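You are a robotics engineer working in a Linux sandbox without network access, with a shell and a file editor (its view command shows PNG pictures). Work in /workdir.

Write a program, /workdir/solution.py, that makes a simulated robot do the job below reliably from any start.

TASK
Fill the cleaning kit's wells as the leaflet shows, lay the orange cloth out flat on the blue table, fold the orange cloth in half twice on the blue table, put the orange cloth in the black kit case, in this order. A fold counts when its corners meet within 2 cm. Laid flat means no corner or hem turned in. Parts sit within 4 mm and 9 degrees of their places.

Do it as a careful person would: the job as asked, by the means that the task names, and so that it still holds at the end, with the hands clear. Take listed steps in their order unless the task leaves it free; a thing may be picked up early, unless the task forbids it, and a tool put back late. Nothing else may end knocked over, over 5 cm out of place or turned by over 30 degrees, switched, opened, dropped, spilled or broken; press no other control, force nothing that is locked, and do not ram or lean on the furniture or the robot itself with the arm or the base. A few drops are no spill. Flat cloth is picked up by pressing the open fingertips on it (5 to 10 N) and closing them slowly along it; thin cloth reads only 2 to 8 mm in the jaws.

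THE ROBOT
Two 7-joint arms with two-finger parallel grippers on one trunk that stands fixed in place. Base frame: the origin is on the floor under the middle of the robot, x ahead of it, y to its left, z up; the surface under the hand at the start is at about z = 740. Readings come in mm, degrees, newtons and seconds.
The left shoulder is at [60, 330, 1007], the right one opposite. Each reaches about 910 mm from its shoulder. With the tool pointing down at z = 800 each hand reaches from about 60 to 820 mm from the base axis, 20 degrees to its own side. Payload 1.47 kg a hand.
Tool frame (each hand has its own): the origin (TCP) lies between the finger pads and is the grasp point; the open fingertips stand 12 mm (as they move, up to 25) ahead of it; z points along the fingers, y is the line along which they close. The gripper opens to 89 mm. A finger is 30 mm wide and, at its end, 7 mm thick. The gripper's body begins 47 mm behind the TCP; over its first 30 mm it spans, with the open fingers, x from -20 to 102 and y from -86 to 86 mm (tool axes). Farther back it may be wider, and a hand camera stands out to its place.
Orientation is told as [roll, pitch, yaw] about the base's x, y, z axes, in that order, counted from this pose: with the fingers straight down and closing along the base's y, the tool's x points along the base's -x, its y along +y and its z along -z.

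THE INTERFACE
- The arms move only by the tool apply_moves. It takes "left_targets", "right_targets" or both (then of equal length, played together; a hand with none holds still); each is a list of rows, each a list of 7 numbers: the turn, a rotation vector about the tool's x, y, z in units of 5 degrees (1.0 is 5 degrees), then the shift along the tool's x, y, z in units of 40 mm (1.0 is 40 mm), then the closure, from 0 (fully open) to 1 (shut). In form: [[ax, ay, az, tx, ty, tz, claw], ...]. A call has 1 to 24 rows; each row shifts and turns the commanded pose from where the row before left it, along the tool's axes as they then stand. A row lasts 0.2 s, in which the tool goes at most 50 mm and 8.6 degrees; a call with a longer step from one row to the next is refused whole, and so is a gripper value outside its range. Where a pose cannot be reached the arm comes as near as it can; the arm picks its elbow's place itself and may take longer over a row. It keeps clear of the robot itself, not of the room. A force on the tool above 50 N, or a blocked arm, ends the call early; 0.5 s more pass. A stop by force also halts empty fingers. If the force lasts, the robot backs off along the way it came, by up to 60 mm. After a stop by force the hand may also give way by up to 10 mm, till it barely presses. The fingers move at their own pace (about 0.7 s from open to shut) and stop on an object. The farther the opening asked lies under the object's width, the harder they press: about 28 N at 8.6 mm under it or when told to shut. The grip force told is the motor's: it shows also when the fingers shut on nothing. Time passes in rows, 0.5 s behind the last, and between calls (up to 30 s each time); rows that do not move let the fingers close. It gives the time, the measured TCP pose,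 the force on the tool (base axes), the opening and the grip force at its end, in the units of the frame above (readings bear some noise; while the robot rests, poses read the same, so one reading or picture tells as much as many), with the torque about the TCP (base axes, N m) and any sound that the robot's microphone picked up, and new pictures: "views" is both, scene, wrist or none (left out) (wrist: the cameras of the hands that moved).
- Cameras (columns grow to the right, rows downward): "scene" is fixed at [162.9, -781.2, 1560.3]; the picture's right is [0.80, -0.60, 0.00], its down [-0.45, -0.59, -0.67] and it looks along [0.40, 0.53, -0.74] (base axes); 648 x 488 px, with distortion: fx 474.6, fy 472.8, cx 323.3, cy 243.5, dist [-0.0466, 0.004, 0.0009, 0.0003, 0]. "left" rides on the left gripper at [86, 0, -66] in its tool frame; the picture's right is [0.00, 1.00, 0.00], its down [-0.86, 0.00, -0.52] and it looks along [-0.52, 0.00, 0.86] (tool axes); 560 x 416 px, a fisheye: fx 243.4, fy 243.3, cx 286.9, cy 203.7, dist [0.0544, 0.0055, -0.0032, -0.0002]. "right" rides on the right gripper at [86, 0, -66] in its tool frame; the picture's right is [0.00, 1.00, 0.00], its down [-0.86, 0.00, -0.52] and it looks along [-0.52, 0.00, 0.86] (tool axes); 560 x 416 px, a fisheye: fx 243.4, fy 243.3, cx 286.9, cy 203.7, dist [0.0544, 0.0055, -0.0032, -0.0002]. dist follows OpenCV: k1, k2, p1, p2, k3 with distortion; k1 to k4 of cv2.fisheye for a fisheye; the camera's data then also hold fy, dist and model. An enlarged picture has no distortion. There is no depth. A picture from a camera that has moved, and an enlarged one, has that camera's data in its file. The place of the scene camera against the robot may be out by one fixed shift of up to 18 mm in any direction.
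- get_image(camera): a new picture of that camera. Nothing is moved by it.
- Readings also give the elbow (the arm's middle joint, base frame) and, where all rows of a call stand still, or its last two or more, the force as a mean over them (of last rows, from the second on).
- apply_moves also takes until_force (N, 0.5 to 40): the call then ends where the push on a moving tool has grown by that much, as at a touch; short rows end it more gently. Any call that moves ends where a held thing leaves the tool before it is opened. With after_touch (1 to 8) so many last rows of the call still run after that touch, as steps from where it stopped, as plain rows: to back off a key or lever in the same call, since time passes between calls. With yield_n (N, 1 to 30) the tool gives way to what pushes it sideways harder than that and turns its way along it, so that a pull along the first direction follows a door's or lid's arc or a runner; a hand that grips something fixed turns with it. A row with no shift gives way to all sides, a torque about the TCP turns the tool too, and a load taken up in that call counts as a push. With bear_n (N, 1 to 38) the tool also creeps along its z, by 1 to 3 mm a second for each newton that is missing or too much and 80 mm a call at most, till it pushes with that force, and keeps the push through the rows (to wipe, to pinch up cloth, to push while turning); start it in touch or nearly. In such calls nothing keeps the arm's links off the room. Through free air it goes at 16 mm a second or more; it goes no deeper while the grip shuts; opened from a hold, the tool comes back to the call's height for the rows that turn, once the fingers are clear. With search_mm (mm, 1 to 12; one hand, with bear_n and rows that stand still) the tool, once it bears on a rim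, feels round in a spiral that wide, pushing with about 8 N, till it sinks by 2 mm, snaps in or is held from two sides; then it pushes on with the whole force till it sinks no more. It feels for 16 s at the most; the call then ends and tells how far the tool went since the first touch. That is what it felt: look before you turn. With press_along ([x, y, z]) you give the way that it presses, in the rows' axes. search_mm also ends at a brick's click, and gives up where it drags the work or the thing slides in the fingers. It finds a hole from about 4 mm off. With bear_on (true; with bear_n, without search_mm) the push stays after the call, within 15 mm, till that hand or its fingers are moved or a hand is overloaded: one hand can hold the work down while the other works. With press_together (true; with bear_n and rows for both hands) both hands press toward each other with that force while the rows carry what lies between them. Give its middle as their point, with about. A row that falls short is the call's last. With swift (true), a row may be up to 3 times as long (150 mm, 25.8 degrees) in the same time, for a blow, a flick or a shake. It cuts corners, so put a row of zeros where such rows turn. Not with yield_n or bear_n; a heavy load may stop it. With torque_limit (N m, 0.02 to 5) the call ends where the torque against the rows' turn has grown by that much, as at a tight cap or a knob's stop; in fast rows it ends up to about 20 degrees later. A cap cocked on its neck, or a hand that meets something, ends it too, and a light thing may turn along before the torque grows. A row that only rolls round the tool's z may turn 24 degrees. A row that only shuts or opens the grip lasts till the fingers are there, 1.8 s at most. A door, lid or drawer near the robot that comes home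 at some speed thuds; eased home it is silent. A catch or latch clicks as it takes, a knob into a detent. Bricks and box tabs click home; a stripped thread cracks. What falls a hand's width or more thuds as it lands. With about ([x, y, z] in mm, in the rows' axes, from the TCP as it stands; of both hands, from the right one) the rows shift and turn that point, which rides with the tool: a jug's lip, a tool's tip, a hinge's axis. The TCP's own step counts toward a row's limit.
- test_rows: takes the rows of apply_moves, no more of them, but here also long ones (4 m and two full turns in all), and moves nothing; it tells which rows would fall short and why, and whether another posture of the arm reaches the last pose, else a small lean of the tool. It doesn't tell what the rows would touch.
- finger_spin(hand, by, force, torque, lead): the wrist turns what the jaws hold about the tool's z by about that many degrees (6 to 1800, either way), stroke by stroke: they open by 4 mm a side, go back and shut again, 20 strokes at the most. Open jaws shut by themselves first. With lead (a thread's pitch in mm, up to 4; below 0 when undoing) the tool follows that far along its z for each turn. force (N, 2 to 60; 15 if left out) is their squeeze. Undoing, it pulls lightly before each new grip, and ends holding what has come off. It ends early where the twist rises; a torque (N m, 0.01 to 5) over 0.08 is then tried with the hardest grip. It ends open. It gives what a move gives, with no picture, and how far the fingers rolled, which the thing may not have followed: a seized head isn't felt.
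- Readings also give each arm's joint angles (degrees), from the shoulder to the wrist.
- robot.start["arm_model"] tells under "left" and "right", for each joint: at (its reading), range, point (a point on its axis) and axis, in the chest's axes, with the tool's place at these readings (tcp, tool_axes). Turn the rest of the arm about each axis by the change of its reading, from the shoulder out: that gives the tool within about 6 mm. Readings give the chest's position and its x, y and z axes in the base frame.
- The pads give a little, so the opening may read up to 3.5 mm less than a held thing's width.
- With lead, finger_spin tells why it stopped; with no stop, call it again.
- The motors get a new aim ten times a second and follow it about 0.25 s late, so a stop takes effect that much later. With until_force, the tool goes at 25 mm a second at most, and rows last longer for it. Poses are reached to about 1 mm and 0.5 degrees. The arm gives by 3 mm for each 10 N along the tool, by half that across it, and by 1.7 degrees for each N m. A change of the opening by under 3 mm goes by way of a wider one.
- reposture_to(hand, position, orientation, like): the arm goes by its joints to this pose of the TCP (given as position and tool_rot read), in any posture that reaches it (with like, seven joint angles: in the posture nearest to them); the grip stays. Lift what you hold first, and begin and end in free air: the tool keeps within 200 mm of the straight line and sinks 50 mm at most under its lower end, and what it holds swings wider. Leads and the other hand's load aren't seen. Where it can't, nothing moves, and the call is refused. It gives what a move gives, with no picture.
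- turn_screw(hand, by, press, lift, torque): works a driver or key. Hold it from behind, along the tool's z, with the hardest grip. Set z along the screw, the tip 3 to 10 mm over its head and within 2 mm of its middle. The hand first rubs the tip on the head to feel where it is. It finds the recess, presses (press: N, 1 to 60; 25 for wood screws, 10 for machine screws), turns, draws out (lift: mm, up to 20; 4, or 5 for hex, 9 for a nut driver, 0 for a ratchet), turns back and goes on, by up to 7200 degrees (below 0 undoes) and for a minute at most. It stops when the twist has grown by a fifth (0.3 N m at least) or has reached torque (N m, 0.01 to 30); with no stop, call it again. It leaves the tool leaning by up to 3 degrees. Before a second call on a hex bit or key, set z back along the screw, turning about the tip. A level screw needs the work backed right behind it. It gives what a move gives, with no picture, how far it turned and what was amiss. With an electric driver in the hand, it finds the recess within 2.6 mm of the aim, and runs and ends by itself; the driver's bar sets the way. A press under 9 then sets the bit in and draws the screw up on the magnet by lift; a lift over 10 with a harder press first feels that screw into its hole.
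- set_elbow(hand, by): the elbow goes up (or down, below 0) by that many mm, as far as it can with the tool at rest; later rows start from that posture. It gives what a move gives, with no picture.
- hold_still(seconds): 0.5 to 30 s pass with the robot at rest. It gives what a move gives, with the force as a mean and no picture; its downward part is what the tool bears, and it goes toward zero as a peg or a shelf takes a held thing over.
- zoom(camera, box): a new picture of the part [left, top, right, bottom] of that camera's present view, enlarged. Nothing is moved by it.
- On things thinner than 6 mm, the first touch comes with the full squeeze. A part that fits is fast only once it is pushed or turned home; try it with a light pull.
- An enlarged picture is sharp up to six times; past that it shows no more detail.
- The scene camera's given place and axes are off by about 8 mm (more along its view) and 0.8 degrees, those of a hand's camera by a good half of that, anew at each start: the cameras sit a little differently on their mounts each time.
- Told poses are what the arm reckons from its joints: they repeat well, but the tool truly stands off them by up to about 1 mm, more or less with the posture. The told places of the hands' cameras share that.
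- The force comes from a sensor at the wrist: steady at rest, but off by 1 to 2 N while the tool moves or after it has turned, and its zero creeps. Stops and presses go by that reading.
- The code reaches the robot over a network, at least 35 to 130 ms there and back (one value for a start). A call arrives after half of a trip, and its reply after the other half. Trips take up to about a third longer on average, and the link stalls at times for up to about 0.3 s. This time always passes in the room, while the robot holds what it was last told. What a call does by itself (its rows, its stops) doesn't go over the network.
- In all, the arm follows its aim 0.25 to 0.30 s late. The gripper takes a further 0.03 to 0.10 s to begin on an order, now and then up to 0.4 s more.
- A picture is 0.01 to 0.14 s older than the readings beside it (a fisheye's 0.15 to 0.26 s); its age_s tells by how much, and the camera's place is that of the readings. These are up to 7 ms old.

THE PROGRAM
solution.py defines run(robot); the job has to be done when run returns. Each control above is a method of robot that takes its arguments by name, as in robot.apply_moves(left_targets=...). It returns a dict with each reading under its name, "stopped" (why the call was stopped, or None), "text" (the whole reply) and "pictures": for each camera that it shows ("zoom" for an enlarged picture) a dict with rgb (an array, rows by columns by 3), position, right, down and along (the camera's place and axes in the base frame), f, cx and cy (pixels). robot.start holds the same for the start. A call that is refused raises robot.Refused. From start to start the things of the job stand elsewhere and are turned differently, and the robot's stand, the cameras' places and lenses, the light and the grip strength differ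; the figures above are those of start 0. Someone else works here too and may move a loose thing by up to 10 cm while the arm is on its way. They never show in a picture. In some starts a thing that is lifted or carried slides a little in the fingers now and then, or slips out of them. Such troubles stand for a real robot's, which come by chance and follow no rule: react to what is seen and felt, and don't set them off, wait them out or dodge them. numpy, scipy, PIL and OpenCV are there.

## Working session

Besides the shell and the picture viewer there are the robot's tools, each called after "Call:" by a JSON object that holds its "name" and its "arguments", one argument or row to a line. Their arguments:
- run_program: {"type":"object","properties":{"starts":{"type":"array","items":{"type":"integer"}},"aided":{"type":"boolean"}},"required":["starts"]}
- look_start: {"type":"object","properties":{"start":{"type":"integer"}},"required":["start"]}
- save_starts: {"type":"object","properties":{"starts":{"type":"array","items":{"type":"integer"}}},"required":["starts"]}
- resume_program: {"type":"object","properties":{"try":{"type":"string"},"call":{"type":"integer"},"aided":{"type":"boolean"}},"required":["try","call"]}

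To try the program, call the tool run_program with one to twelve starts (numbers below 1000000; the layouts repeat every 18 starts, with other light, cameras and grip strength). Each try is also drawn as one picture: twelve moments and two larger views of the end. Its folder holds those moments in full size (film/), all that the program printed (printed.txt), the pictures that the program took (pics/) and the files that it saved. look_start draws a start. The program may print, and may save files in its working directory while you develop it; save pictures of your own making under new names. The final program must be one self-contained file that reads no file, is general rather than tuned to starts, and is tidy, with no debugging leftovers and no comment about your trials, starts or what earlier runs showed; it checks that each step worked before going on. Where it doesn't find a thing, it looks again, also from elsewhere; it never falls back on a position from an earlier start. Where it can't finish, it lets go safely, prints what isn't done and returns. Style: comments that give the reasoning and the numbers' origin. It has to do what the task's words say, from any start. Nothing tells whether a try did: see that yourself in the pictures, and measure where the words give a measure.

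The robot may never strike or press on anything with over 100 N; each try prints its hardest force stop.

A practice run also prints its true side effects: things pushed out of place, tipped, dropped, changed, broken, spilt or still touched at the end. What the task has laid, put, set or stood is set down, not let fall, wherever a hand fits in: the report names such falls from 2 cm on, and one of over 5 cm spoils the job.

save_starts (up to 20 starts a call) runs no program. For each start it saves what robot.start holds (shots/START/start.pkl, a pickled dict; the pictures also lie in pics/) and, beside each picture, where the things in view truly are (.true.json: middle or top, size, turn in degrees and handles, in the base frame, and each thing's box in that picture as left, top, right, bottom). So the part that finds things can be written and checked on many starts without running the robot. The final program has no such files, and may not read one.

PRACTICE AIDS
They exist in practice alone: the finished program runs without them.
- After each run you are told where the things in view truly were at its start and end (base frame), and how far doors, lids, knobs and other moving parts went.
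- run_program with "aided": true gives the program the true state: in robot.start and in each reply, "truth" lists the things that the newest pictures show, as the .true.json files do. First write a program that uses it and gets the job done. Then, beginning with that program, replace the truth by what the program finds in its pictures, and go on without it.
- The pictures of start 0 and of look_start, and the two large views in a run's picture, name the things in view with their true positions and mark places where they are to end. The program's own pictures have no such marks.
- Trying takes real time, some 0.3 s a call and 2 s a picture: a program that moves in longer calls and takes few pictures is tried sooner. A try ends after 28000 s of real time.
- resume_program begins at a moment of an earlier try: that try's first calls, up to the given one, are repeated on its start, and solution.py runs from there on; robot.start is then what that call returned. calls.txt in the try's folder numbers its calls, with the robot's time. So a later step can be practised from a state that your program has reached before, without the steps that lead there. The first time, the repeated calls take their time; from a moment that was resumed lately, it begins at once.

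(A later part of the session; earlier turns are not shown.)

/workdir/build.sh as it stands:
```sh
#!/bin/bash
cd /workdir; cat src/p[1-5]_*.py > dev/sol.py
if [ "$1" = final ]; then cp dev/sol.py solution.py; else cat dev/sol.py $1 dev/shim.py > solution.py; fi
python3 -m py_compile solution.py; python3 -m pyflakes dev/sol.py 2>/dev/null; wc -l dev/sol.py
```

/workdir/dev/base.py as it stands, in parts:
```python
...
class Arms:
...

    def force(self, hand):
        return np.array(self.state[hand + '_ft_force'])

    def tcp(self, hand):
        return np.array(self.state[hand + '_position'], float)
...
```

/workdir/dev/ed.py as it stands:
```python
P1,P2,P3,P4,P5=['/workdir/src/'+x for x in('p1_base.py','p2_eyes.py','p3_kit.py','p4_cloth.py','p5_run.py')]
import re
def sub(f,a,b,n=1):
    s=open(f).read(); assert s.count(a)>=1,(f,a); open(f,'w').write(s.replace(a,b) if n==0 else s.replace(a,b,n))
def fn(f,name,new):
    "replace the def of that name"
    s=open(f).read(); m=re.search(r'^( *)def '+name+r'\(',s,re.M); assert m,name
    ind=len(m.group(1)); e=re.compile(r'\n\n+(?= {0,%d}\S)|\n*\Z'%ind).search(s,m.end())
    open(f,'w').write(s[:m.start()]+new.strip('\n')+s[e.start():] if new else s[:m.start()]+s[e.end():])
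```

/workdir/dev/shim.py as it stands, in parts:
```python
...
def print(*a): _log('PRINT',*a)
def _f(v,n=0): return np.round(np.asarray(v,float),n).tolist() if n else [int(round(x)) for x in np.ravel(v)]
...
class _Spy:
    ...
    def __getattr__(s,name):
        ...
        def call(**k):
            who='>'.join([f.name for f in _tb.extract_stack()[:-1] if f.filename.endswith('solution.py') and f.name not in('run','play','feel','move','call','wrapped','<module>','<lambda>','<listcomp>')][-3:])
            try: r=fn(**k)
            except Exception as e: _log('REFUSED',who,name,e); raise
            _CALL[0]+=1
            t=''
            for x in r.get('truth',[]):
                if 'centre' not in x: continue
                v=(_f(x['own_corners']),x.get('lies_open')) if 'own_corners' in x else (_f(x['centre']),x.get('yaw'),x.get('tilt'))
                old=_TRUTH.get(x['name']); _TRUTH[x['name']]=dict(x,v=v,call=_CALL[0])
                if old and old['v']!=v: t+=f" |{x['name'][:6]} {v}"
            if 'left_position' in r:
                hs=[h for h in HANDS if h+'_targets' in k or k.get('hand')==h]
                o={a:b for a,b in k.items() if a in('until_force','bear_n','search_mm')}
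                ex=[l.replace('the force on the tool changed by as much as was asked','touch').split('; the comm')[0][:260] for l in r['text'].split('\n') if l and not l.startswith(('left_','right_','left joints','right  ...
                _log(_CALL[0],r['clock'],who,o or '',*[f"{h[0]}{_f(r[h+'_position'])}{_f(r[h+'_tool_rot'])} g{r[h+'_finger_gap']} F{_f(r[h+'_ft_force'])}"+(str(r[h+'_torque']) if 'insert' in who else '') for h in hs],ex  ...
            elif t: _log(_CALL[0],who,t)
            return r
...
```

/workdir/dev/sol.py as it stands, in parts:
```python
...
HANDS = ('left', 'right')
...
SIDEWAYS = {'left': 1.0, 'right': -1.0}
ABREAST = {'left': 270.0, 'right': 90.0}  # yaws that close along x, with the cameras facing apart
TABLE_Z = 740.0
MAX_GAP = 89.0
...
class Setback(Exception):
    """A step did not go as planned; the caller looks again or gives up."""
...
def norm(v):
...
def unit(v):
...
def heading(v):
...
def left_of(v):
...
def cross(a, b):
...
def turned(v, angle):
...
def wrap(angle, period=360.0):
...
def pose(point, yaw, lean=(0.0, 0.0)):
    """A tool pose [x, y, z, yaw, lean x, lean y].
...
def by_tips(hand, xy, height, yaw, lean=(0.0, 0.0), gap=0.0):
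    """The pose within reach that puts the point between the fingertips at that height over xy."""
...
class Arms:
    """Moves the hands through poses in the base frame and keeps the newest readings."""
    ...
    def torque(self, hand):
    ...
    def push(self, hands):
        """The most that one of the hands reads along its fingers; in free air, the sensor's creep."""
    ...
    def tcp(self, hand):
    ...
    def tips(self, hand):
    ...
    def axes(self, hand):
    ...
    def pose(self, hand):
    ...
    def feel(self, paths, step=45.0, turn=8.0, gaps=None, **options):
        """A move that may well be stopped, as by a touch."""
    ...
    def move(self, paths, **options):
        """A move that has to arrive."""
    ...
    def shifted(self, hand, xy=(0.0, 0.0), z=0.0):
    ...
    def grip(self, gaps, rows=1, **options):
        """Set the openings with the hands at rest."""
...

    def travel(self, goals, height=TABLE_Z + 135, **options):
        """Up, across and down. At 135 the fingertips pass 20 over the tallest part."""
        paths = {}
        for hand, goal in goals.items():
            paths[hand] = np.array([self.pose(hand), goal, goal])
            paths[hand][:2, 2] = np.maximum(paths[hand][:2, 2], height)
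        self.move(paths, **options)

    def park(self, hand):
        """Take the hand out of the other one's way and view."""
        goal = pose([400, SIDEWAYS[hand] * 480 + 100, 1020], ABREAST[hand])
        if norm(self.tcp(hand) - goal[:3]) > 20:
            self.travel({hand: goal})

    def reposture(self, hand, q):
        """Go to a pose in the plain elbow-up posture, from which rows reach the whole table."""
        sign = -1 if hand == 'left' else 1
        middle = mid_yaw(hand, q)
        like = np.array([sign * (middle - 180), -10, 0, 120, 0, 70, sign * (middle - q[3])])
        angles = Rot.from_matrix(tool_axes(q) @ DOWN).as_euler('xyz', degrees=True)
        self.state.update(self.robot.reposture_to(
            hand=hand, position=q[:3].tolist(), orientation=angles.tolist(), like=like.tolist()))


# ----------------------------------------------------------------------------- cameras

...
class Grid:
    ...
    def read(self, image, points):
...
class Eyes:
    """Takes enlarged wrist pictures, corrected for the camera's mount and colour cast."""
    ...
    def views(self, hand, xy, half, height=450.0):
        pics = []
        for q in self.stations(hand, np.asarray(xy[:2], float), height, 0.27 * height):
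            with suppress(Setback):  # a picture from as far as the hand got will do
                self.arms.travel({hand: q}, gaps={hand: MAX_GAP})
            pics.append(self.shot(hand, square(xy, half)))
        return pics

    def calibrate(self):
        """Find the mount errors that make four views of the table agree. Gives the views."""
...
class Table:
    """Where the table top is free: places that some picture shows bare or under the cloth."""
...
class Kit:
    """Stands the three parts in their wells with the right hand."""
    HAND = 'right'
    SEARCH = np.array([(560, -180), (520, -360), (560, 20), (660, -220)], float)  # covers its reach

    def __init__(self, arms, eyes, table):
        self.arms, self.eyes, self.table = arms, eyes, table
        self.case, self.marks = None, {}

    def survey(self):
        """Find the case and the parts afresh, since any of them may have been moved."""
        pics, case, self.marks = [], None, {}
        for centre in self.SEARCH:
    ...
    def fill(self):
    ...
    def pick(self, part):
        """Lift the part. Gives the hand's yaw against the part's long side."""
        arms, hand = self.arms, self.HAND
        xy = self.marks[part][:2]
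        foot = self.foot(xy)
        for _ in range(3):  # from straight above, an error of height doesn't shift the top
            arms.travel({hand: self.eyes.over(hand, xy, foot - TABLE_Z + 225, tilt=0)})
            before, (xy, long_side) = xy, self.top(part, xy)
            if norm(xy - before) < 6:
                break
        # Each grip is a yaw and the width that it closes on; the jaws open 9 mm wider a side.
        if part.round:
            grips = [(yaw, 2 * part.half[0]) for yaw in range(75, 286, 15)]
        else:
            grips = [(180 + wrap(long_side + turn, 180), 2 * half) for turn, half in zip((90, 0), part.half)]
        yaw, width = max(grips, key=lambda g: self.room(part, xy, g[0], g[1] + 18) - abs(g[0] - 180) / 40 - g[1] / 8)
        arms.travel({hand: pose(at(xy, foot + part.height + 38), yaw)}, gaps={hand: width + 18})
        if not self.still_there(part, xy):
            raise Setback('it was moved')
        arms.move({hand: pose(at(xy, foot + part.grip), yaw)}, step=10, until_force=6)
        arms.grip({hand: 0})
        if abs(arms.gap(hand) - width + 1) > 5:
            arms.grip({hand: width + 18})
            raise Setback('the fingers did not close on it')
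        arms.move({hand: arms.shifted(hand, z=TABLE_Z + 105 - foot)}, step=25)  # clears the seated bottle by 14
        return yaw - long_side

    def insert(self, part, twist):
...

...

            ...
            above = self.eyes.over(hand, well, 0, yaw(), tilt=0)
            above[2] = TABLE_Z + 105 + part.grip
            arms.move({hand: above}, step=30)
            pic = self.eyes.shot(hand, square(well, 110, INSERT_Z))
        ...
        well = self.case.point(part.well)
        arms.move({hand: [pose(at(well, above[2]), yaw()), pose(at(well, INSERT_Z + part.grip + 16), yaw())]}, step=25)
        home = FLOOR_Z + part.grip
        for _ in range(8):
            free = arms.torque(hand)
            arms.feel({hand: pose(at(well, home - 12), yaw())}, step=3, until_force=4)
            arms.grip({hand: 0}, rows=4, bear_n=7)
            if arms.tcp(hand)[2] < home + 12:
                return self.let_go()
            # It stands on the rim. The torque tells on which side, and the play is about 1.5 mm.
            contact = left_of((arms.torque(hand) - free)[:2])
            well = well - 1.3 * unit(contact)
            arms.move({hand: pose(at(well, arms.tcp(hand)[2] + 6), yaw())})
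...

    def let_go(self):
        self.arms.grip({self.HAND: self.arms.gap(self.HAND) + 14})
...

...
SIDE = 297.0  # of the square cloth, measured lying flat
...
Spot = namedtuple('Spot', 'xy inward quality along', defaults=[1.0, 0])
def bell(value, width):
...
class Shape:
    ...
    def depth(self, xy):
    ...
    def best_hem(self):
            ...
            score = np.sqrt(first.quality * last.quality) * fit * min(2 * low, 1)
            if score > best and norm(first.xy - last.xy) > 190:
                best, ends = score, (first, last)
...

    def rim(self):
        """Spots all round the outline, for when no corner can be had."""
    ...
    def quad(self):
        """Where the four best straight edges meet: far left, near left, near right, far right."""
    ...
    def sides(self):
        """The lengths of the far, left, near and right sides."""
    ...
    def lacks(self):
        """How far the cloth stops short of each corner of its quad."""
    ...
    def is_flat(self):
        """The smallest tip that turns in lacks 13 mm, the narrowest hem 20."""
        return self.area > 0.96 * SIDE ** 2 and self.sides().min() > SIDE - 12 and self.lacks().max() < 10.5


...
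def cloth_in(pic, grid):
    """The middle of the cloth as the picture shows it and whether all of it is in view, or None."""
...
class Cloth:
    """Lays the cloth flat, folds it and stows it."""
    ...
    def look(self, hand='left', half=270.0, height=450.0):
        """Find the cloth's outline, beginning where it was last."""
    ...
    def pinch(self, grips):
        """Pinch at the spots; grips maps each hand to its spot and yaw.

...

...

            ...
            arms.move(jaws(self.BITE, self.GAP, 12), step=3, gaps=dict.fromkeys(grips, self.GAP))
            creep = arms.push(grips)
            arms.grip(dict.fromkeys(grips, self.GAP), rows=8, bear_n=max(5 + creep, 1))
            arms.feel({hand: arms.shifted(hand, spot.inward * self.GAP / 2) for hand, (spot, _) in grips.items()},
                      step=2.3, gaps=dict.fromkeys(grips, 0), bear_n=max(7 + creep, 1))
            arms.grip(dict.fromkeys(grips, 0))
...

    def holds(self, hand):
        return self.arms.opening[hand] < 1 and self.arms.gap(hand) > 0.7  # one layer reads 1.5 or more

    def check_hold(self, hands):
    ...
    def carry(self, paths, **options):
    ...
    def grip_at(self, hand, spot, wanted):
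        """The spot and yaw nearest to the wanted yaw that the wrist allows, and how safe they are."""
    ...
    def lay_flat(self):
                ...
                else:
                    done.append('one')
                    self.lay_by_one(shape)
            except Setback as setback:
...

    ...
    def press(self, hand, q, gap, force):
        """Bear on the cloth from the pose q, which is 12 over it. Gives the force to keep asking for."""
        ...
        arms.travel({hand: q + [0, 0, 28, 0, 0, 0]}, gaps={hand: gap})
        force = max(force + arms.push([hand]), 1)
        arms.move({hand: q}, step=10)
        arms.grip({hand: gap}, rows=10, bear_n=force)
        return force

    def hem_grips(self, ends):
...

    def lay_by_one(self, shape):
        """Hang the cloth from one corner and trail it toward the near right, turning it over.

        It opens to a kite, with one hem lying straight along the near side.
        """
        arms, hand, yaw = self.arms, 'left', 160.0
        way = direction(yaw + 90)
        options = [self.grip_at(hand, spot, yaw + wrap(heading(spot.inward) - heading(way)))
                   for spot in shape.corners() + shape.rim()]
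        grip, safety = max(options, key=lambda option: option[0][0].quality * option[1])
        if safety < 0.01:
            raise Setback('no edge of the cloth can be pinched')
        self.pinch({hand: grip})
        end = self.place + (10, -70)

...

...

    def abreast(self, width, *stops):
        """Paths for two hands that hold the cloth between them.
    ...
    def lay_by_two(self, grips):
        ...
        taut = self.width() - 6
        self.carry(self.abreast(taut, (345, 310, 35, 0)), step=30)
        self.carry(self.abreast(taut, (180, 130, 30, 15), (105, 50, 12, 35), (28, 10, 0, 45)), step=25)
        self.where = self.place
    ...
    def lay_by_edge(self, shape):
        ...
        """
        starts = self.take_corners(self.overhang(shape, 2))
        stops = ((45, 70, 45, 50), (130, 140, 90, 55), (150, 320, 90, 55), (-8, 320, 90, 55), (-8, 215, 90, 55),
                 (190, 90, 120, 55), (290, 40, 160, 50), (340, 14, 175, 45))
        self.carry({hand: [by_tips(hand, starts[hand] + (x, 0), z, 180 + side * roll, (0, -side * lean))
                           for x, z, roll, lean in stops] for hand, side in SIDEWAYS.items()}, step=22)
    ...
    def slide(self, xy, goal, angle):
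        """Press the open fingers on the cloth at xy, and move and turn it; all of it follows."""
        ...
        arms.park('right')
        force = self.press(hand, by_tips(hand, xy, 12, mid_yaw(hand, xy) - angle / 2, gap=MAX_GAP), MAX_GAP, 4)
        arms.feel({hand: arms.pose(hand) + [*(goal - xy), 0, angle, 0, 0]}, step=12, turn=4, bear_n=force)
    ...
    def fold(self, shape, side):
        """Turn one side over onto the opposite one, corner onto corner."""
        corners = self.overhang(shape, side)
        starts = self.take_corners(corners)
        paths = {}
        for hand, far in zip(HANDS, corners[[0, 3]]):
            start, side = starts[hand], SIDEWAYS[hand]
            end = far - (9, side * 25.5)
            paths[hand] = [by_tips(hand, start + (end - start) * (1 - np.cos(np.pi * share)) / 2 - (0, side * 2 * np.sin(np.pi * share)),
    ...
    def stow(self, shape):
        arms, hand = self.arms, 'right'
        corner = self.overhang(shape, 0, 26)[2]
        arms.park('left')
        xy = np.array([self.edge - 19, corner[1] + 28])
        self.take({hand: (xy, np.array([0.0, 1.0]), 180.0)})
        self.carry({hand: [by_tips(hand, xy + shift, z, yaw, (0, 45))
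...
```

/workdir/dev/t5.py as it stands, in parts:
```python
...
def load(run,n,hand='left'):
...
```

```bash
cd /workdir && python3 dev/t4.py 'runs/035_start8/my/1[1-8]*shape.pkl' 'runs/035_start8/my/2[0-2]*shape.pkl'; grep SHAPE runs/035_start8/log.txt | sed -n 2,6p | sed -E 's/, /,/g; s/sides.*K/K/' | cut -c1-330
```

```text
035_start8/my/116_shape.pkl 0.47 [] [(2, 125), (0, 98)]
035_start8/my/128_shape.pkl 0.48 [] None
035_start8/my/145_shape.pkl 0.68 [] None
035_start8/my/167_shape.pkl 0.54 [] None
035_start8/my/189_shape.pkl 0.68 [] None
035_start8/my/206_shape.pkl 0.54 [] None
035_start8/my/223_shape.pkl 0.66 [] None
SHAPE area 0.473 0.49 corners [([544,363],0.8,1,0),([601,222],0.21,2,125),([403,35],0.19,3,14),([403,322],0.09,0,98),([441,35],0.01,3,29)] K [496,291,742,545,363,741,496,290,744,414,45,760]
SHAPE area 0.481 0.5 corners [([296,142],0.76,1,1),([414,241],0.36,2,127),([401,6],0.25,0,106),([653,121],0.17,3,12),([637,156],0.01,3,29)] K [386,112,743,297,143,741,379,118,744,642,127,758]
SHAPE area 0.680 0.69 corners [([419,34],0.81,1,14),([559,432],0.51,3,34),([595,122],0.07,2,91),([580,392],0.01,3,38),([365,195],0.01,0,123)] K [485,221,741,423,48,752,510,154,741,543,401,741]
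SHAPE area 0.541 0.56 corners [([556,402],0.83,1,22),([418,31],0.36,3,3),([405,323],0.26,2,107),([628,258],0.13,0,115)] K [516,289,746,550,380,741,507,291,742,420,34,757]
SHAPE area 0.678 0.69 corners [([417,24],0.65,1,33),([559,412],0.64,3,26),([570,104],0.01,2,122),([361,182],0.01,0,126)] K [483,215,741,431,54,746,493,199,743,547,389,741]
```

View /workdir/pics/a.png

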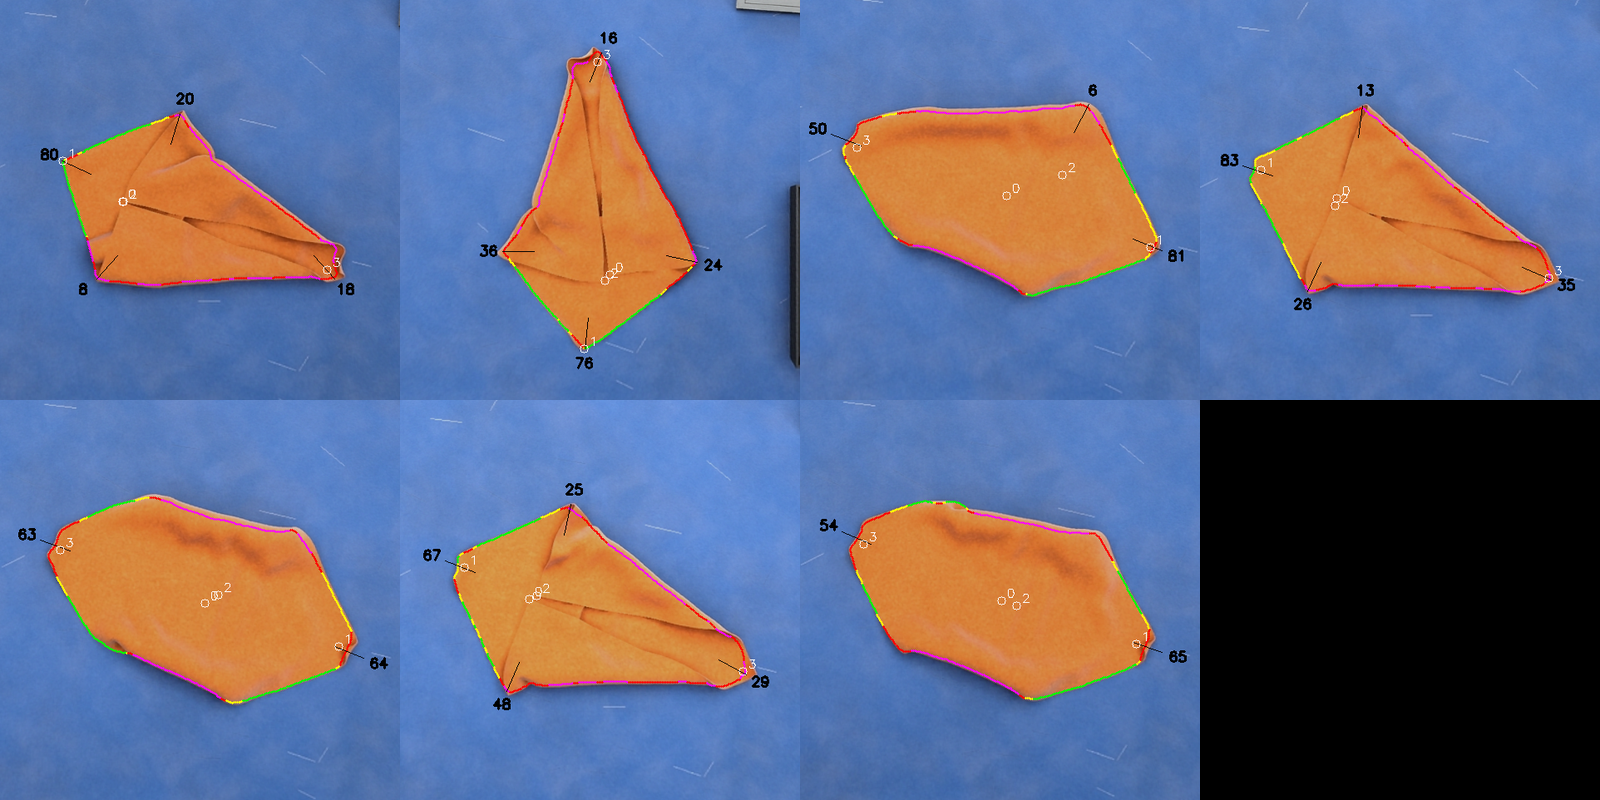

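```bash
cd /workdir && ls runs/035_start7/film | tail -4; python3 dev/mont.py pics/a.png 2 700 $(ls runs/035_start7/film/* | tail -1) $(ls runs/035_start2/film/* | tail -1); grep "^206" runs/035_start7/log.txt | cut -c100-620; cat dev/ik.py; python3 -c "
import pickle; s=pickle.load(open('shots/0/start.pkl','rb')); m=s['arm_model']['right']; print(m)" | cut -c1-1200
```

```text
08_214s.png
09_256s.png
10_326s.png
11_375s.png
1] g2.4 F[0, 3, -1] ['right hand out of reach, approached as far as the arm can: row 19 (row 19: joint 2, 7 at its end (1 is at the shoulder); short by 11.0 mm and 5.0 degrees)', 'the right forearm leant on something, up to 58 N', 'hardest press of base, trunk or arm so far: 58 N', 'stops so far: 1', 'stopped in row 19 (right hand): the arm was blocked (forearm on something outside)']  |solven ([503, -393, 787], -101.0, 0) |swab t ([444, -392, 785], -80.0, 0) |reel c ([383, -393, 780], 90.0, 0) |orange ([399, 376, 8
import sys,pickle; sys.path.insert(0,'/workdir/dev')
from sol import *
S=pickle.load(open('/workdir/shots/0/start.pkl','rb')); AM=S['arm_model']; CH=np.array([0,0,1006.9])
def joints(h): return [{k:AM[h][k][i] for k in('at','range','point','axis')} for i in range(7)]
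def fk(h,th,chain=False):
    R=np.eye(3); t=np.zeros(3); pts=[];axs=[]
    for j,a in zip(joints(h),th):
        p=np.array(j['point']); ax=np.array(j['axis']); pts.append(R@p+t+CH); axs.append(R@ax)
        r=Rot.from_rotvec(unit(ax)*(a-j['at']),degrees=True).as_matrix(); t=t+R@(p-r@p); R=R@r
    out=R@np.array(AM[h]['tcp'])+t+CH, R@np.array(AM[h]['tool_axes']).T
    return out+(np.array(pts),np.array(axs)) if chain else out
def ik(h,q,th,n=30):
    th=np.array(th,float); lo,hi=np.array([j['range'] for j in joints(h)]).T; G=tool_axes(q)
    for _ in range(n):
        p,R,pts,axs=fk(h,th,True); e=np.r_[q[:3]-p,200*Rot.from_matrix(G@R.T).as_rotvec()]
        if norm(e)<0.3: break
        J=np.vstack([np.cross(axs,p-pts).T,200*axs.T]); W=np.ones(7)
        for _ in range(2):
            d=W*(J.T@np.linalg.solve((J*W)@J.T+25*np.eye(6),e)); W=np.where(((th<=lo+.01)&(d<0))|((th>=hi-.01)&(d>0)),1e-6,W)
        th=np.clip(th+np.clip(np.degrees(d),-8,8),lo,hi)
    return th,norm(e)
def trace(h,qs,show=True):
    sign=-1 if h=='left' else 1; q0=pose([500,SIDEWAYS[h]*150+150,900],180); m=mid_yaw(h,q0)
    th,_=ik(h,q0,[sign*(m-180),-10,0,120,0,70,sign*(m-180)],200); out=[]
    for q in qs:
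        worst=0
        for s in np.linspace(0,1,13)[1:]: th,e=ik(h,q0+(q-q0)*s,th); worst=max(worst,e)
        q0=q; out.append(worst)
        if show: print(' ',h[0],np.round(q).astype(int).tolist(),np.round(th).astype(int).tolist(),'err %.0f'%worst,'stretch %.0f'%stretch(h,q))
    return out
if __name__=='__main__':
    print([j['range'] for j in joints('left')],[j['range'] for j in joints('right')])
    print(np.round(fk('left',S['left_joint angles'])[1],2))
    for x0,py in((230,260),(230,320),(280,230),(380,130)):
        print(x0,py)
        for h,side in SIDEWAYS.items():
            trace(h,[by_tips(h,(x0+x,py+side*127),z,180-side*r,(0,-side*l)) for x,z,r,l in((-18,0,180,45),(122,100,90,65),(262,15,0,45))])
{'at': [80.85, -30.44, -46.42, 117.43, -21.62, 85.01, -139.22], 'range': [[-175.0, 175.0], [-116.0, 118.0], [-175.0, 175.0], [-3.0, 181.0], [-175.0, 175.0], [-95.0, 178.0], [-175.0, 175.0]], 'point': [[60.0, -330.0, 0.0], [60.0, -330.0, 0.0], [36.4, -476.6, 252.6], [78.9, -451.8, 270.9], [361.1, -247.1, 312.9], [361.1, -247.1, 312.9], [418.8, -197.6, 215.9]], 'axis': [[0.0, 0.0, 1.0], [-0.9873, 0.1591, 0.0], [-0.0806, -0.5002, 0.8621], [-0.5813, 0.7262, 0.367], [0.7558, 0.649, -0.0871], [-0.6515, 0.7587, -0.0001], [0.0, -0.0001, -1.0]], 'slides': [False, False, False, False, False, False, False], 'tcp': [418.8, -197.6, 66.1], 'tool_axes': [[-1.0, 0.0022, 0.0], [0.0022, 1.0, -0.0001], [0.0, -0.0001, -1.0]]}
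```

View /workdir/pics/a.png

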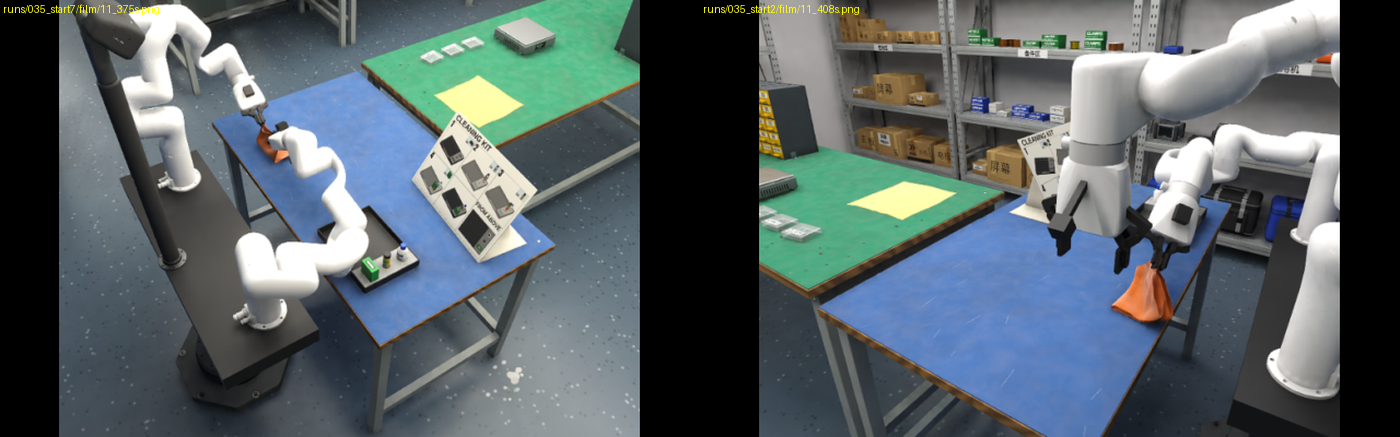

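```bash
cd /workdir && dev/T 035/0 175 181 230 | grep -v "grip\|travel"; echo; dev/T 035/4 183 191 200| grep -v "grip\|travel"; echo;  dev/T 035/4 257 262 230| grep -v "grip\|travel"; echo; dev/T 035/17 292 297 230| grep -v "grip\|travel"; for s in 5 9 11; do echo; n=$(grep "STEP fold_again" runs/035_start$s/log.txt | cut -d' ' -f3); dev/T 035/$s $((n+10)) $((n+27)) 230| grep -v "grip\|travel" | head -8; done
```

```text
176 take l[312,332,760][45,0,180] g55.9 r[311,78,760][-45,0,-180] g55.6 ([309,347,736,581,325,741,605,60,746,316,60,748],0.98)
177 take l[311,347,760][45,0,180] g8.8 r[312,64,760][-45,0,-180] g2.1 ([308,342,749,581,326,741,605,61,746,315,62,763],1.0)
179 carry l[343,348,806][44,-23,-157] g0.0 r[344,61,805][-44,-24,158] g1.6 ['stopped in row 7 (left hand): the held thing left the tool'] ([310,331,718,576,327,741,614,62,746,346,58,807],0.95)
PRINT laying the cloth flat: stopped in row 7 (left hand): the held thing left the tool; the commanded pose is now the measured one
180 drop r[344,62,806][-44,-23,158] g1.6 ([311,331,717,576,327,741,614,62,746,346,58,807],0.95)

183 slide BEAR l[407,233,754][0,0,154] g88.9 F[0,-1,5] ([286,41,741,304,308,741,576,334,745,568,47,758],0.99)
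184 slide l[407,233,812][0,0,154] g88.9 F[-1,0,2] ([286,42,741,304,308,741,576,335,745,568,47,758],0.98)
SHAPE area 0.996 0.98 [298,302,300,291] lack [1,25,5,11] K [286,42,741,304,308,741,576,335,745,568,47,758]
PRINT laying the cloth flat: the cloth did not follow the hand to the edge

258 take l[262,356,760][45,0,180] g55.6 F[-1,0,2] r[263,100,760][-45,0,180] g55.6 
259 take l[262,371,759][45,0,180] g0.0 F[-1,0,2] r[262,86,760][-45,0,180] g1.6 ([574,356,741,560,70,741,275,81,763,288,363,758],0.99)
PRINT laying the cloth flat: the cloth is not in the fingers
261 drop r[262,86,760][-45,0,180] g1.6 

293 take l[263,364,760][45,0,-180] g56.0 r[262,105,760][-45,0,-180] g55.7 F[-2,-1,2] ([265,92,735,283,379,741,557,377,748,549,99,759],0.96)
294 take l[262,378,760][45,0,180] g0.0 r[262,89,760][-45,0,180] g7.0 F[-2,-1,2] ([265,96,750,279,376,741,557,379,747,551,98,759],0.99)
PRINT laying the cloth flat: the cloth is not in the fingers
296 drop r[262,89,760][-45,0,180] g7.0 F[-2,-1,2] 

SHAPE area 0.501 0.51 [148,299,149,294] lack [1,6,-1,3] K [314,358,737,319,359,730,607,350,745,601,351,744]
204 take l[311,342,760][45,0,180] g55.9 r[311,237,760][-45,0,-180] g56.4 ([313,358,740,314,360,739,607,350,745,601,351,744],0.51)
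205 take l[310,353,760][46,0,180] g2.7 F[-1,-6,2] r[311,226,762][-46,0,-180] g3.2 F[0,7,2] ([311,352,759,312,352,758,606,350,745,600,351,744],0.49)
207 carry l[526,345,844][-36,-50,-47] g2.4 F[0,-11,-1] r[520,216,844][35,-49,47] g2.4 F[1,11,0] ([525,345,841,524,344,840,605,350,745,599,352,744],0.26)
208 carry l[598,339,771][-45,-4,-4] g2.4 F[0,-11,0] r[590,214,771][45,-4,4] g2.7 F[1,11,0] ([594,339,769,595,337,768,605,350,745,599,352,744],0.24)
209 withdraw l[599,338,782][-44,-4,-3] g40.0 r[595,216,780][44,-4,3] g40.0 ([612,331,745,608,333,753,607,349,742,604,350,743],0.27)
210 withdraw l[600,378,862][-44,-4,-3] g40.0 r[594,177,860][44,-3,3] g40.0 ([612,331,747,608,334,752,607,349,744,603,350,745],0.28)

SHAPE area 0.489 0.52 [146,292,148,294] lack [-1,4,4,2] K [215,414,735,211,408,733,502,411,747,505,417,741]
231 take l[212,393,761][45,0,180] g55.6 r[213,288,760][-45,0,-180] g55.6 ([213,413,743,209,407,740,502,411,747,505,417,741],0.52)
232 take l[211,404,759][46,0,180] g4.0 F[0,-4,2] r[210,275,760][-45,0,-180] g10.5 F[0,5,1] ([212,405,759,205,399,755,501,411,747,504,417,741],0.5)
234 carry l[424,410,845][-35,-49,-47] g2.7 F[0,-3,0] r[424,272,845][35,-49,47] g3.6 F[0,3,0] ([423,411,845,426,401,842,500,412,747,502,417,741],0.28)
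235 carry l[495,408,772][-45,-3,-3] g3.6 F[0,-5,0] r[493,274,772][45,-4,4] g3.6 F[0,3,1] ([496,407,772,499,399,762,500,412,747,502,417,741],0.25)
236 withdraw l[494,398,784][-44,-4,-3] g40.3 r[494,284,783][44,-4,3] g40.3 ([501,406,766,507,392,759,502,408,747,504,413,741],0.25)
237 withdraw l[494,437,863][-44,-4,-3] g39.9 r[495,244,863][44,-4,3] g40.3 ([510,403,745,513,388,750,507,400,744,509,405,741],0.26)
SHAPE area 0.239 0.26 [148,136,148,152] lack [3,1,6,5] K [510,403,745,513,388,750,507,400,744,509,405,741]

SHAPE area 0.493 0.51 [145,299,148,293] lack [4,4,3,2] K [219,413,738,220,411,736,514,398,743,508,407,741]
181 take l[213,390,761][45,0,-180] g56.1 r[212,286,760][-45,0,-180] g56.1 ([219,413,744,219,411,742,514,398,743,508,407,741],0.51)
182 take l[212,403,759][46,0,180] g2.5 F[0,-7,4] r[212,273,762][-45,0,180] g3.7 F[0,5,0] ([218,406,762,219,404,759,514,398,743,508,407,741],0.5)
184 carry l[432,403,845][-35,-49,-47] g2.5 F[0,-2,0] r[426,267,843][36,-49,47] g3.1 F[0,3,-1] ([429,412,840,429,408,841,517,396,743,513,405,741],0.28)
185 carry l[505,400,771][-44,-3,-3] g2.5 F[0,-4,1] r[496,269,770][45,-3,4] g3.7 F[0,5,0] ([496,405,772,501,402,770,518,396,741,513,406,741],0.26)
186 withdraw l[504,389,783][-44,-3,-3] g40.0 r[498,278,782][45,-3,4] g39.7 F[0,2,0] ([502,403,771,499,398,772,518,395,742,515,403,741],0.27)
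187 withdraw l[505,430,862][-44,-3,-3] g40.0 r[498,238,861][45,-3,4] g39.7 ([510,412,743,505,408,753,518,395,741,515,403,741],0.28)
SHAPE area 0.254 0.28 [158,149,149,146] lack [10,2,4,2] K [510,412,743,505,408,753,518,395,741,515,403,741]
```

```bash
cd /workdir && cat > dev/G <<'E'
#!/usr/bin/env python3
# slides (hand shift -> cloth lag) and grasp gaps of a batch
import sys,glob,re,numpy as np
for d in sorted(glob.glob(f'/workdir/runs/{sys.argv[1]}*'),key=lambda d:int(d.split('start')[-1])):
    out=[];K=None;h0=None;gaps=[]
    for l in open(d+'/log.txt'):
        m=re.search(r'\|orange \((\[.*?\])',l) or re.search(r' K (\[.*\])',l)
        if m: K=np.reshape(eval(m.group(1)),(4,3))
        p=re.search(r' l(\[.*?\])(\[.*?\]) g\S+ F(\[.*?\])',l)
        if 'slide>press>travel' in l: K0=K
        if 'slide>press>grip' in l: h0=eval(p.group(1)); f0=eval(p.group(3))[2]
        elif h0 and re.search(r'>slide  l',l):
            dh=np.array(eval(p.group(1)))-h0; dk=(K-K0).mean(0)
            if np.linalg.norm(K[0]-K[2])>350: out.append('%d:%d(z%d,F%d-%d)'%(np.linalg.norm(dh[:2]),np.linalg.norm((dh-dk)[:2]),h0[2]-740,f0,eval(p.group(3))[2]))
            h0=None
        if 'take>grip' in l: gaps.append('/'.join(re.findall(r' g(\d\S*)',l)))
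    print(d.split('start')[-1],' '.join(out),'|',' '.join(gaps))
E
chmod +x dev/G; dev/G 035; dev/T 035/4 246 251 200
```

```text
0 82:4(z13,F6-0) 20:3(z13,F4-0) 57:6(z14,F4-0) 49:6(z14,F4-0) | 8.8/2.1 2.3/1.6 1.6/1.6 2.1/1.6 2.3/2.9 6.5
2 71:12(z15,F1-1) | 2.0/1.6 2.7/2.7 6.6
3 131:6(z14,F4-0) | 1.5/1.5 2.9/2.9 4.8
4 101:51(z17,F2-2) 97:4(z16,F1-2) 149:26(z15,F2-3) 22:22(z17,F2-2) 24:15(z15,F3-2) | 0.0/1.6 0.0/1.6 1.6/1.6 2.3/2.3 7.3
5 74:4(z14,F4-0) | 1.5/1.5 2.7/3.2 6.0
7 157:4(z13,F6-0) | 1.9/1.6 2.9/2.9
8  | 
9 75:4(z13,F4-0) 51:5(z14,F6-0) | 2.1/1.7 2.1/1.7 4.0/10.5 6.1
10  | 
11 175:4(z13,F5-0) | 1.6/1.9 2.5/3.1 5.9
13 135:5(z14,F5-0) | 1.6/1.6 2.9/2.4 6.7
17 167:5(z14,F4-0) 170:4(z13,F4-0) 58:9(z14,F2-0) 8:2(z13,F4-0) 55:7(z14,F5-0) | 2.6/1.9 7.7/2.6 0.0/7.0 1.6/1.9 1.9/8.3 2.9/2.9 4.5
246 travel l[510,130,792][0,0,149] g88.9 F[-1,0,2] 
247 press l[509,130,764][0,0,149] g88.9 F[-1,0,2] 
248 grip BEAR l[510,130,755][0,0,149] g88.9 F[-1,0,2] ([687,224,741,601,-48,741,331,21,745,412,296,758],0.98)
249 slide BEAR l[405,236,754][0,0,164] g88.9 F[0,0,7] ([575,355,741,560,70,741,272,78,745,291,366,758],1.0)
250 slide l[404,236,812][0,1,164] g88.9 F[-1,0,3] 
```

```bash
cd /workdir
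python3 - <<'E'
import sys; sys.path.insert(0,'dev')
from ed import *
fn(P1,'push','''
    def force(self, hand):
        return np.array(self.state[hand + '_ft_force'], float)
''')
sub(P1,"    def travel(self, goals,",'''    def bear(self, hands, force):
        """Creep out of free air till the fingers press with that force.

        Gives what to ask for to keep it up: the sensor's zero creeps by up to 3 N.
        """
        def pushes():
            return np.array([-self.axes(hand)[:, 2] @ self.force(hand) for hand in hands])

        free = pushes()
        asked = float(max(force + free.max(), 1))
        for _ in range(4):
            self.grip({hand: self.opening[hand] for hand in hands}, rows=8, bear_n=asked)
            if min(pushes() - free) > 0.7 * force:
                break
        return asked

    def travel(self, goals,''')
fn(P1,'park','''
    def park(self, hand):
        """Take the hand out of the other one's way and view."""
        goal = pose([400, SIDEWAYS[hand] * 480 + 100, 1020], ABREAST[hand])
        if norm(self.tcp(hand) - goal[:3]) > 20:
            try:
                self.travel({hand: goal})
            except Setback:
                self.reposture(hand, goal)
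            self.straighten(hand)

    def straighten(self, hand):
        """Over many moves the upper arm rolls, till the elbow hangs down to the table; undo that."""
        if abs(self.state[hand + '_joint angles'][2]) > 30:
            with suppress(self.robot.Refused):
                self.reposture(hand, self.pose(hand))
''')
sub(P2,"""gaps={hand: MAX_GAP})
            pics.append""","""gaps={hand: MAX_GAP})
            if not pics:
                self.arms.straighten(hand)
            pics.append""")
# kit
sub(P3,"z=TABLE_Z + 105 - foot)}, step=25)  # clears the seated bottle by 14","z=self.CARRY_Z - foot)}, step=25)")
sub(P3,"TABLE_Z + 105 + part.grip","self.CARRY_Z + part.grip",0)
sub(P3,"    HAND = 'right'\n","    HAND = 'right'\n    CARRY_Z = TABLE_Z + 118  # a part's foot clears the seated bottle even after sliding 25 in the fingers\n")
sub(P3,"INSERT_Z + part.grip + 16","INSERT_Z + part.grip + 30")
sub(P3,"arms.move({hand: above}, step=30)","arms.move({hand: above}, step=22)")
sub(P3,'''            arms.grip({hand: 0}, rows=4, bear_n=7)
            if arms.tcp(hand)[2] < home + 12:
                return self.let_go()
            # It stands on the rim. The torque tells on which side, and the play is about 1.5 mm.
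            contact = left_of((arms.torque(hand) - free)[:2])
''','''            arms.grip({hand: 0}, rows=4, bear_n=7 + creep)
            contact = left_of((arms.torque(hand) - free)[:2])
            if arms.tcp(hand)[2] < home + 12 or self.walled_in():
                return self.let_go()
            # It stands on the rim. The torque tells on which side, and the play is about 1.5 mm.
''')
sub(P3,"free = arms.torque(hand)\n","free, creep = arms.torque(hand), np.clip(arms.force(hand)[2], -3, 3)\n")
sub(P3,"    def let_go(self):",'''    def walled_in(self):
        """Whether the part meets a wall both ways, for its height says little once it has slid in the fingers."""
        arms, hand = self.arms, self.HAND
        standing, lifted = arms.pose(hand), arms.shifted(hand, z=5)
        way, forces = arms.axes(hand)[:, 1], []
        for shift in (-3, 3):
            arms.feel({hand: [lifted, lifted + [*(way * shift), 0, 0, 0]]}, step=3)
            forces.append(arms.force(hand) @ way)
        arms.feel({hand: [lifted, standing]}, step=3)
        return forces[0] - forces[1] > 3

    def let_go(self):''')
# cloth
sub(P4,'''            creep = arms.push(grips)
            arms.grip(dict.fromkeys(grips, self.GAP), rows=8, bear_n=max(5 + creep, 1))
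''','''            force = arms.bear(grips, 5)
''')
sub(P4,"bear_n=max(7 + creep, 1))","bear_n=force + 2)")
sub(P4,'''        force = max(force + arms.push([hand]), 1)
        arms.move({hand: q}, step=10)
        arms.grip({hand: gap}, rows=10, bear_n=force)
        return force
''','''        arms.move({hand: q}, step=10)
        return arms.bear([hand], force)
''')
sub(P4,"MAX_GAP), MAX_GAP, 4)","MAX_GAP), MAX_GAP, 5)")
sub(P4,"    def holds(self, hand):",'''    def pluck(self, hand, xy, yaw):
        """Draw up a ridge between both fingers, which takes the top layer alone."""
        force = self.press(hand, by_tips(hand, xy, 12, yaw, gap=self.GAP), self.GAP, 7)
        self.arms.grip({hand: 0}, rows=12, bear_n=force)
        self.arms.grip({hand: 0})
        self.check_hold([hand])

    def holds(self, hand):''')
sub(P4,"self.lacks().max() < 10.5","self.lacks().max() < 14")
sub(P4,'"""The smallest tip that turns in lacks 13 mm, the narrowest hem 20."""','"""The smallest tip that turns in lacks 15 mm, the narrowest hem 20."""')
sub(P4,'''                    done.append('one')
                    self.lay_by_one(shape)''','''                    again = done[-1] == 'one' and shape.area > 0.35 * SIDE ** 2
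                    done.append('ridge' if again else 'one')
                    self.lay_by_one(shape, again)''')
sub(P4,"def lay_by_one(self, shape):","def lay_by_one(self, shape, by_ridge):")
sub(P4,'''        It opens to a kite, with one hem lying straight along the near side.
''','''        It opens to a kite, with one hem lying straight along the near side. A kite whose sides
        have closed stays closed when hung from either end, so that is hung from its flank.
''')
sub(P4,'''        options = [self.grip_at(hand, spot, yaw + wrap(heading(spot.inward) - heading(way)))
                   for spot in shape.corners() + shape.rim()]
''','''        options = [self.grip_at(hand, spot, yaw + wrap(heading(spot.inward) - heading(way)))
                   for spot in shape.flanks() + ([] if by_ridge else shape.corners())]
''')
sub(P4,'''        grip, safety = max(options, key=lambda option: option[0][0].quality * option[1])
        if safety < 0.01:
            raise Setback('no edge of the cloth can be pinched')
        self.pinch({hand: grip})
''','''        (spot, grip_yaw), safety = max(options, key=lambda option: option[0][0].quality * option[1])
        if safety < 0.01:
            raise Setback('no part of the cloth can be pinched')
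        if shape.depth(spot.xy) > 12:
            self.pluck(hand, spot.xy, grip_yaw)
        else:
            self.pinch({hand: (spot, grip_yaw)})
''')
fn(P4,'rim','''
    def flanks(self):
        """Spots 45 inside the outline, for when no corner can be had; the more central the better."""
        inward = left_of(unit(np.roll(self.xy, -15, 0) - np.roll(self.xy, 15, 0)))
        points = self.xy + 45 * inward
        return [Spot(points[i], inward[i], 0.02 * bell(norm(points[i] - self.middle), 150), i)
                for i in range(0, len(points), 25)]
''')
sub(P4,"            if score > best and norm(first.xy - last.xy) > 190:","            bulge = abs(cross(np.roll(self.xy, -first.along, 0)[:length] - first.xy, unit(last.xy - first.xy))).max()\n            if score > best and norm(first.xy - last.xy) > 190 and bulge < 70:")
sub(P4,'''        self.carry(self.abreast(taut, (345, 310, 35, 0)), step=30)
        self.carry(self.abreast(taut, (180, 130, 30, 15),''','''        self.carry(self.abreast(taut, (390, 300, 35, 0)), step=30)
        self.carry(self.abreast(taut, (300, 255, 35, 0), (180, 130, 30, 15),''')
fn(P4,'overhang','''
    def overhang(self, shape, side, by=21.0):
        """Slide the cloth so that one side (0 far, 1 left, 2 near, 3 right) juts out over the near edge.

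        Up to 21 it stands out level; any more of it droops.
        """
        corners = np.roll(shape.quad(), 2 - side, 0)
        for _ in range(3):
            angle = wrap(90 - heading(corners[1] - corners[2]))
            goal = turned(corners - corners[1], angle) + (self.edge - by, self.lane)
            self.where = goal.mean(0)
            self.slide(corners.mean(0), self.where, angle)
            now = self.look(half=220, height=380)
            corners = now.quad()
            if now.area < 0.93 * shape.area:
                break
            if abs(corners[1:3, 0] - self.edge + by).max() < 5 and abs(corners[1, 1] - self.lane) < 25:
                return corners
        raise Setback('the cloth did not follow the hand to the edge')
''')
fn(P4,'take','''
    def take(self, grips, layers):
        """Close the jaws on both faces of the overhang; grips give each hand's fingertips their place."""
        arms, gap = self.arms, 56.0
        ways = {hand: np.array([0, -SIDEWAYS[hand]]) for hand in grips}

        def lower_finger(*stops):
            """Paths that bring the lower fingertip so far back, away from the table and up."""
            rise = gap / 2 * np.sqrt(0.5)
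            return {hand: [by_tips(hand, grips[hand] + way * (rise - back) - (away, 0), z + rise, 180, 45 * way, gap)
                           for back, away, z in stops] for hand, way in ways.items()}

        arms.travel({hand: path[0] for hand, path in lower_finger((45, 8, 50)).items()}, gaps=dict.fromkeys(grips, gap))
        free = {hand: arms.force(hand) for hand in grips}
        # Once the finger touches, it only moves up and outward, or it would roll the corner under.
        arms.move(lower_finger((45, 8, -34), (-6, 0, -34), (0, 5, -16), (0, 0, -9)), step=10)
        arms.move({hand: by_tips(hand, grips[hand], 2, 180, 45 * way) for hand, way in ways.items()},
                  step=1.5, gaps=dict.fromkeys(grips, 0))
        arms.grip(dict.fromkeys(grips, 0))
        for _ in range(3):  # closing pulls the cloth taut between two hands, whose arms give 0.7 mm a newton
            pull = min((arms.force(hand) - free[hand])[:2] @ way for hand, way in ways.items())
            if pull > 1.5 and len(grips) == 2:
                arms.move({hand: arms.shifted(hand, 0.6 * pull * way) for hand, way in ways.items()})
        if not all(0.7 < arms.gap(hand) < 2.5 + 1.5 * layers for hand in grips):
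            arms.move(lower_finger((0, 0, -9)), step=3, gaps=dict.fromkeys(grips, gap))
            arms.move(lower_finger((20, 4, 0), (45, 8, 5), (45, 8, 60)), step=10)
            raise Setback('the cloth did not come to lie flat between the jaws')
''')
fn(P4,'take_corners','''
    def take_corners(self, corners, layers=1):
        """Take the two near corners from the sides. Gives the fingertips' places."""
        self.take({hand: np.array([self.edge - 18, corner[1] - SIDEWAYS[hand] * 26])
                   for hand, corner in zip(HANDS, corners[1:3])}, layers)
        return {hand: self.arms.tips(hand)[:2] for hand in HANDS}
''')
sub(P4,'''        starts = self.take_corners(corners)
        paths = {}
        for hand, far in zip(HANDS, corners[[0, 3]]):
''','''        starts = self.take_corners(corners, round(SIDE ** 2 / shape.area))
        shear, paths = (corners[0] - corners[1] + corners[3] - corners[2])[1] / 2, {}
        for hand, near, far in zip(HANDS, corners[[1, 2]], corners[[0, 3]]):
''')
sub(P4,"end = far - (9, side * 25.5)","end = np.array([far[0] - (start[0] - near[0]) - 4, start[1] + shear - side])")
sub(P4,"self.overhang(shape, 0, 26)","self.overhang(shape, 0, 25)")
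sub(P4,"self.edge - 19, corner[1] + 28","self.edge - 18, corner[1] + 30")
sub(P4,"self.take({hand: (xy, np.array([0.0, 1.0]), 180.0)})","self.take({hand: xy}, 4)")
sub(P4,"by_tips(hand, starts[hand] + (x, 0), z,","by_tips(hand, starts[hand] + (x, -2 * side), z,")
sub('/workdir/dev/shim.py','''+(str(r[h+'_torque']) if 'insert' in who else '')''','''+(str(r[h+'_torque']) if 'insert' in who else '')+f" J{_f(r[h+'_joint angles']+[r[h+'_elbow'][2]])}"''')
sub('/workdir/dev/T',"s/, /,/g;","s/, /,/g; '\"${J:-s/ J\\[[^]]*\\]//g}\"';")
E
cat > src/p5_run.py <<'E'


def run(robot):
    arms = Arms(robot)
    eyes = Eyes(arms)
    pics = eyes.calibrate()
    table = Table(pics['left'] + pics['right'])
    kit = Kit(arms, eyes, table)
    kit.fill()
    seen = [cloth_in(pic, table.grid) for pic in pics['left']]
    cloth = Cloth(arms, eyes, table, kit.case, np.mean([s[0] for s in seen if s], 0))
    for step in (lambda: cloth.fold(cloth.lay_flat(), 2), lambda: cloth.fold(cloth.look(half=210, height=330), 1),
                 lambda: cloth.stow(cloth.look(half=150, height=300))):
        step()
    cloth.look('right', half=150, height=330)
E
./build.sh; python3 dev/t4.py $(for r in runs/03[45]_start*; do grep "STEP lay_by_two\|STEP slide" $r/log.txt | head -1 | awk -v r=$r '{printf "%s/my/%03d_shape.pkl ", r, $3}'; done) | cut -d' ' -f1,2,4- | sed 's/_shape.pkl//; s/\/my//' | paste - -
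```

```text
1350 dev/sol.py
034_start0/124 0.62 [(0, 0), (3, 7)]	034_start1/118 0.60 [(0, 1), (3, 13)]
034_start11/139 0.85 [(1, 25), (0, 0)]	034_start12/172 0.51 [(2, 12), (3, 0)]
034_start17/109 0.74 [(1, 1), (0, 0)]	034_start2/109 0.59 [(0, 1), (3, 12)]
034_start3/109 0.60 [(0, 2), (3, 8)]	034_start4/111 0.74 [(0, 3), (3, 8)]
034_start5/112 0.51 [(0, 0), (1, 4)]	034_start7/137 0.67 [(0, 1), (3, 7)]
034_start8/112 0.69 [(0, 0), (3, 4)]	034_start9/109 0.77 [(0, 3), (3, 6)]
035_start0/113 0.58 [(0, 1), (3, 15)]	035_start11/115 0.70 [(0, 1), (3, 19)]
035_start13/116 0.49 [(0, 2), (3, 15)]	035_start17/113 0.82 [(1, 0), (0, 0)]
035_start2/119 0.47 [(0, 3), (3, 12)]	035_start3/113 0.66 [(0, 2), (3, 8)]
035_start4/118 0.84 [(1, 1), (0, 1)]	035_start5/120 0.57 [(0, 8), (3, 1)]
035_start7/125 0.77 [(0, 1), (3, 11)]	035_start8/116 0.47 None
035_start9/113 0.65 [(0, 0), (3, 5)]	
```

```bash
cd /workdir && python3 - <<'E'
import sys; sys.path.insert(0,'dev')
from ed import *
sub(P4,'''        self.carry(self.abreast(taut, (390, 300, 35, 0)), step=30)
        self.carry(self.abreast(taut, (300, 255, 35, 0),''','''        # The lower hem lands at a flat angle, from as far out as there is room, or its tips would tuck under.
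        far_side = self.place + np.column_stack([np.ones(9), np.linspace(-1, 1, 9)]) * SIDE / 2
        far = SIDE + min(self.table.grid.read(self.clearance, far_side).min() - 5, 90)
        self.carry(self.abreast(taut, (far, 300, 35, 0)), step=30)
        self.carry(self.abreast(taut, (far - 85, 255, 35, 0),''')
E
./build.sh
```

```text
1353 dev/sol.py
```

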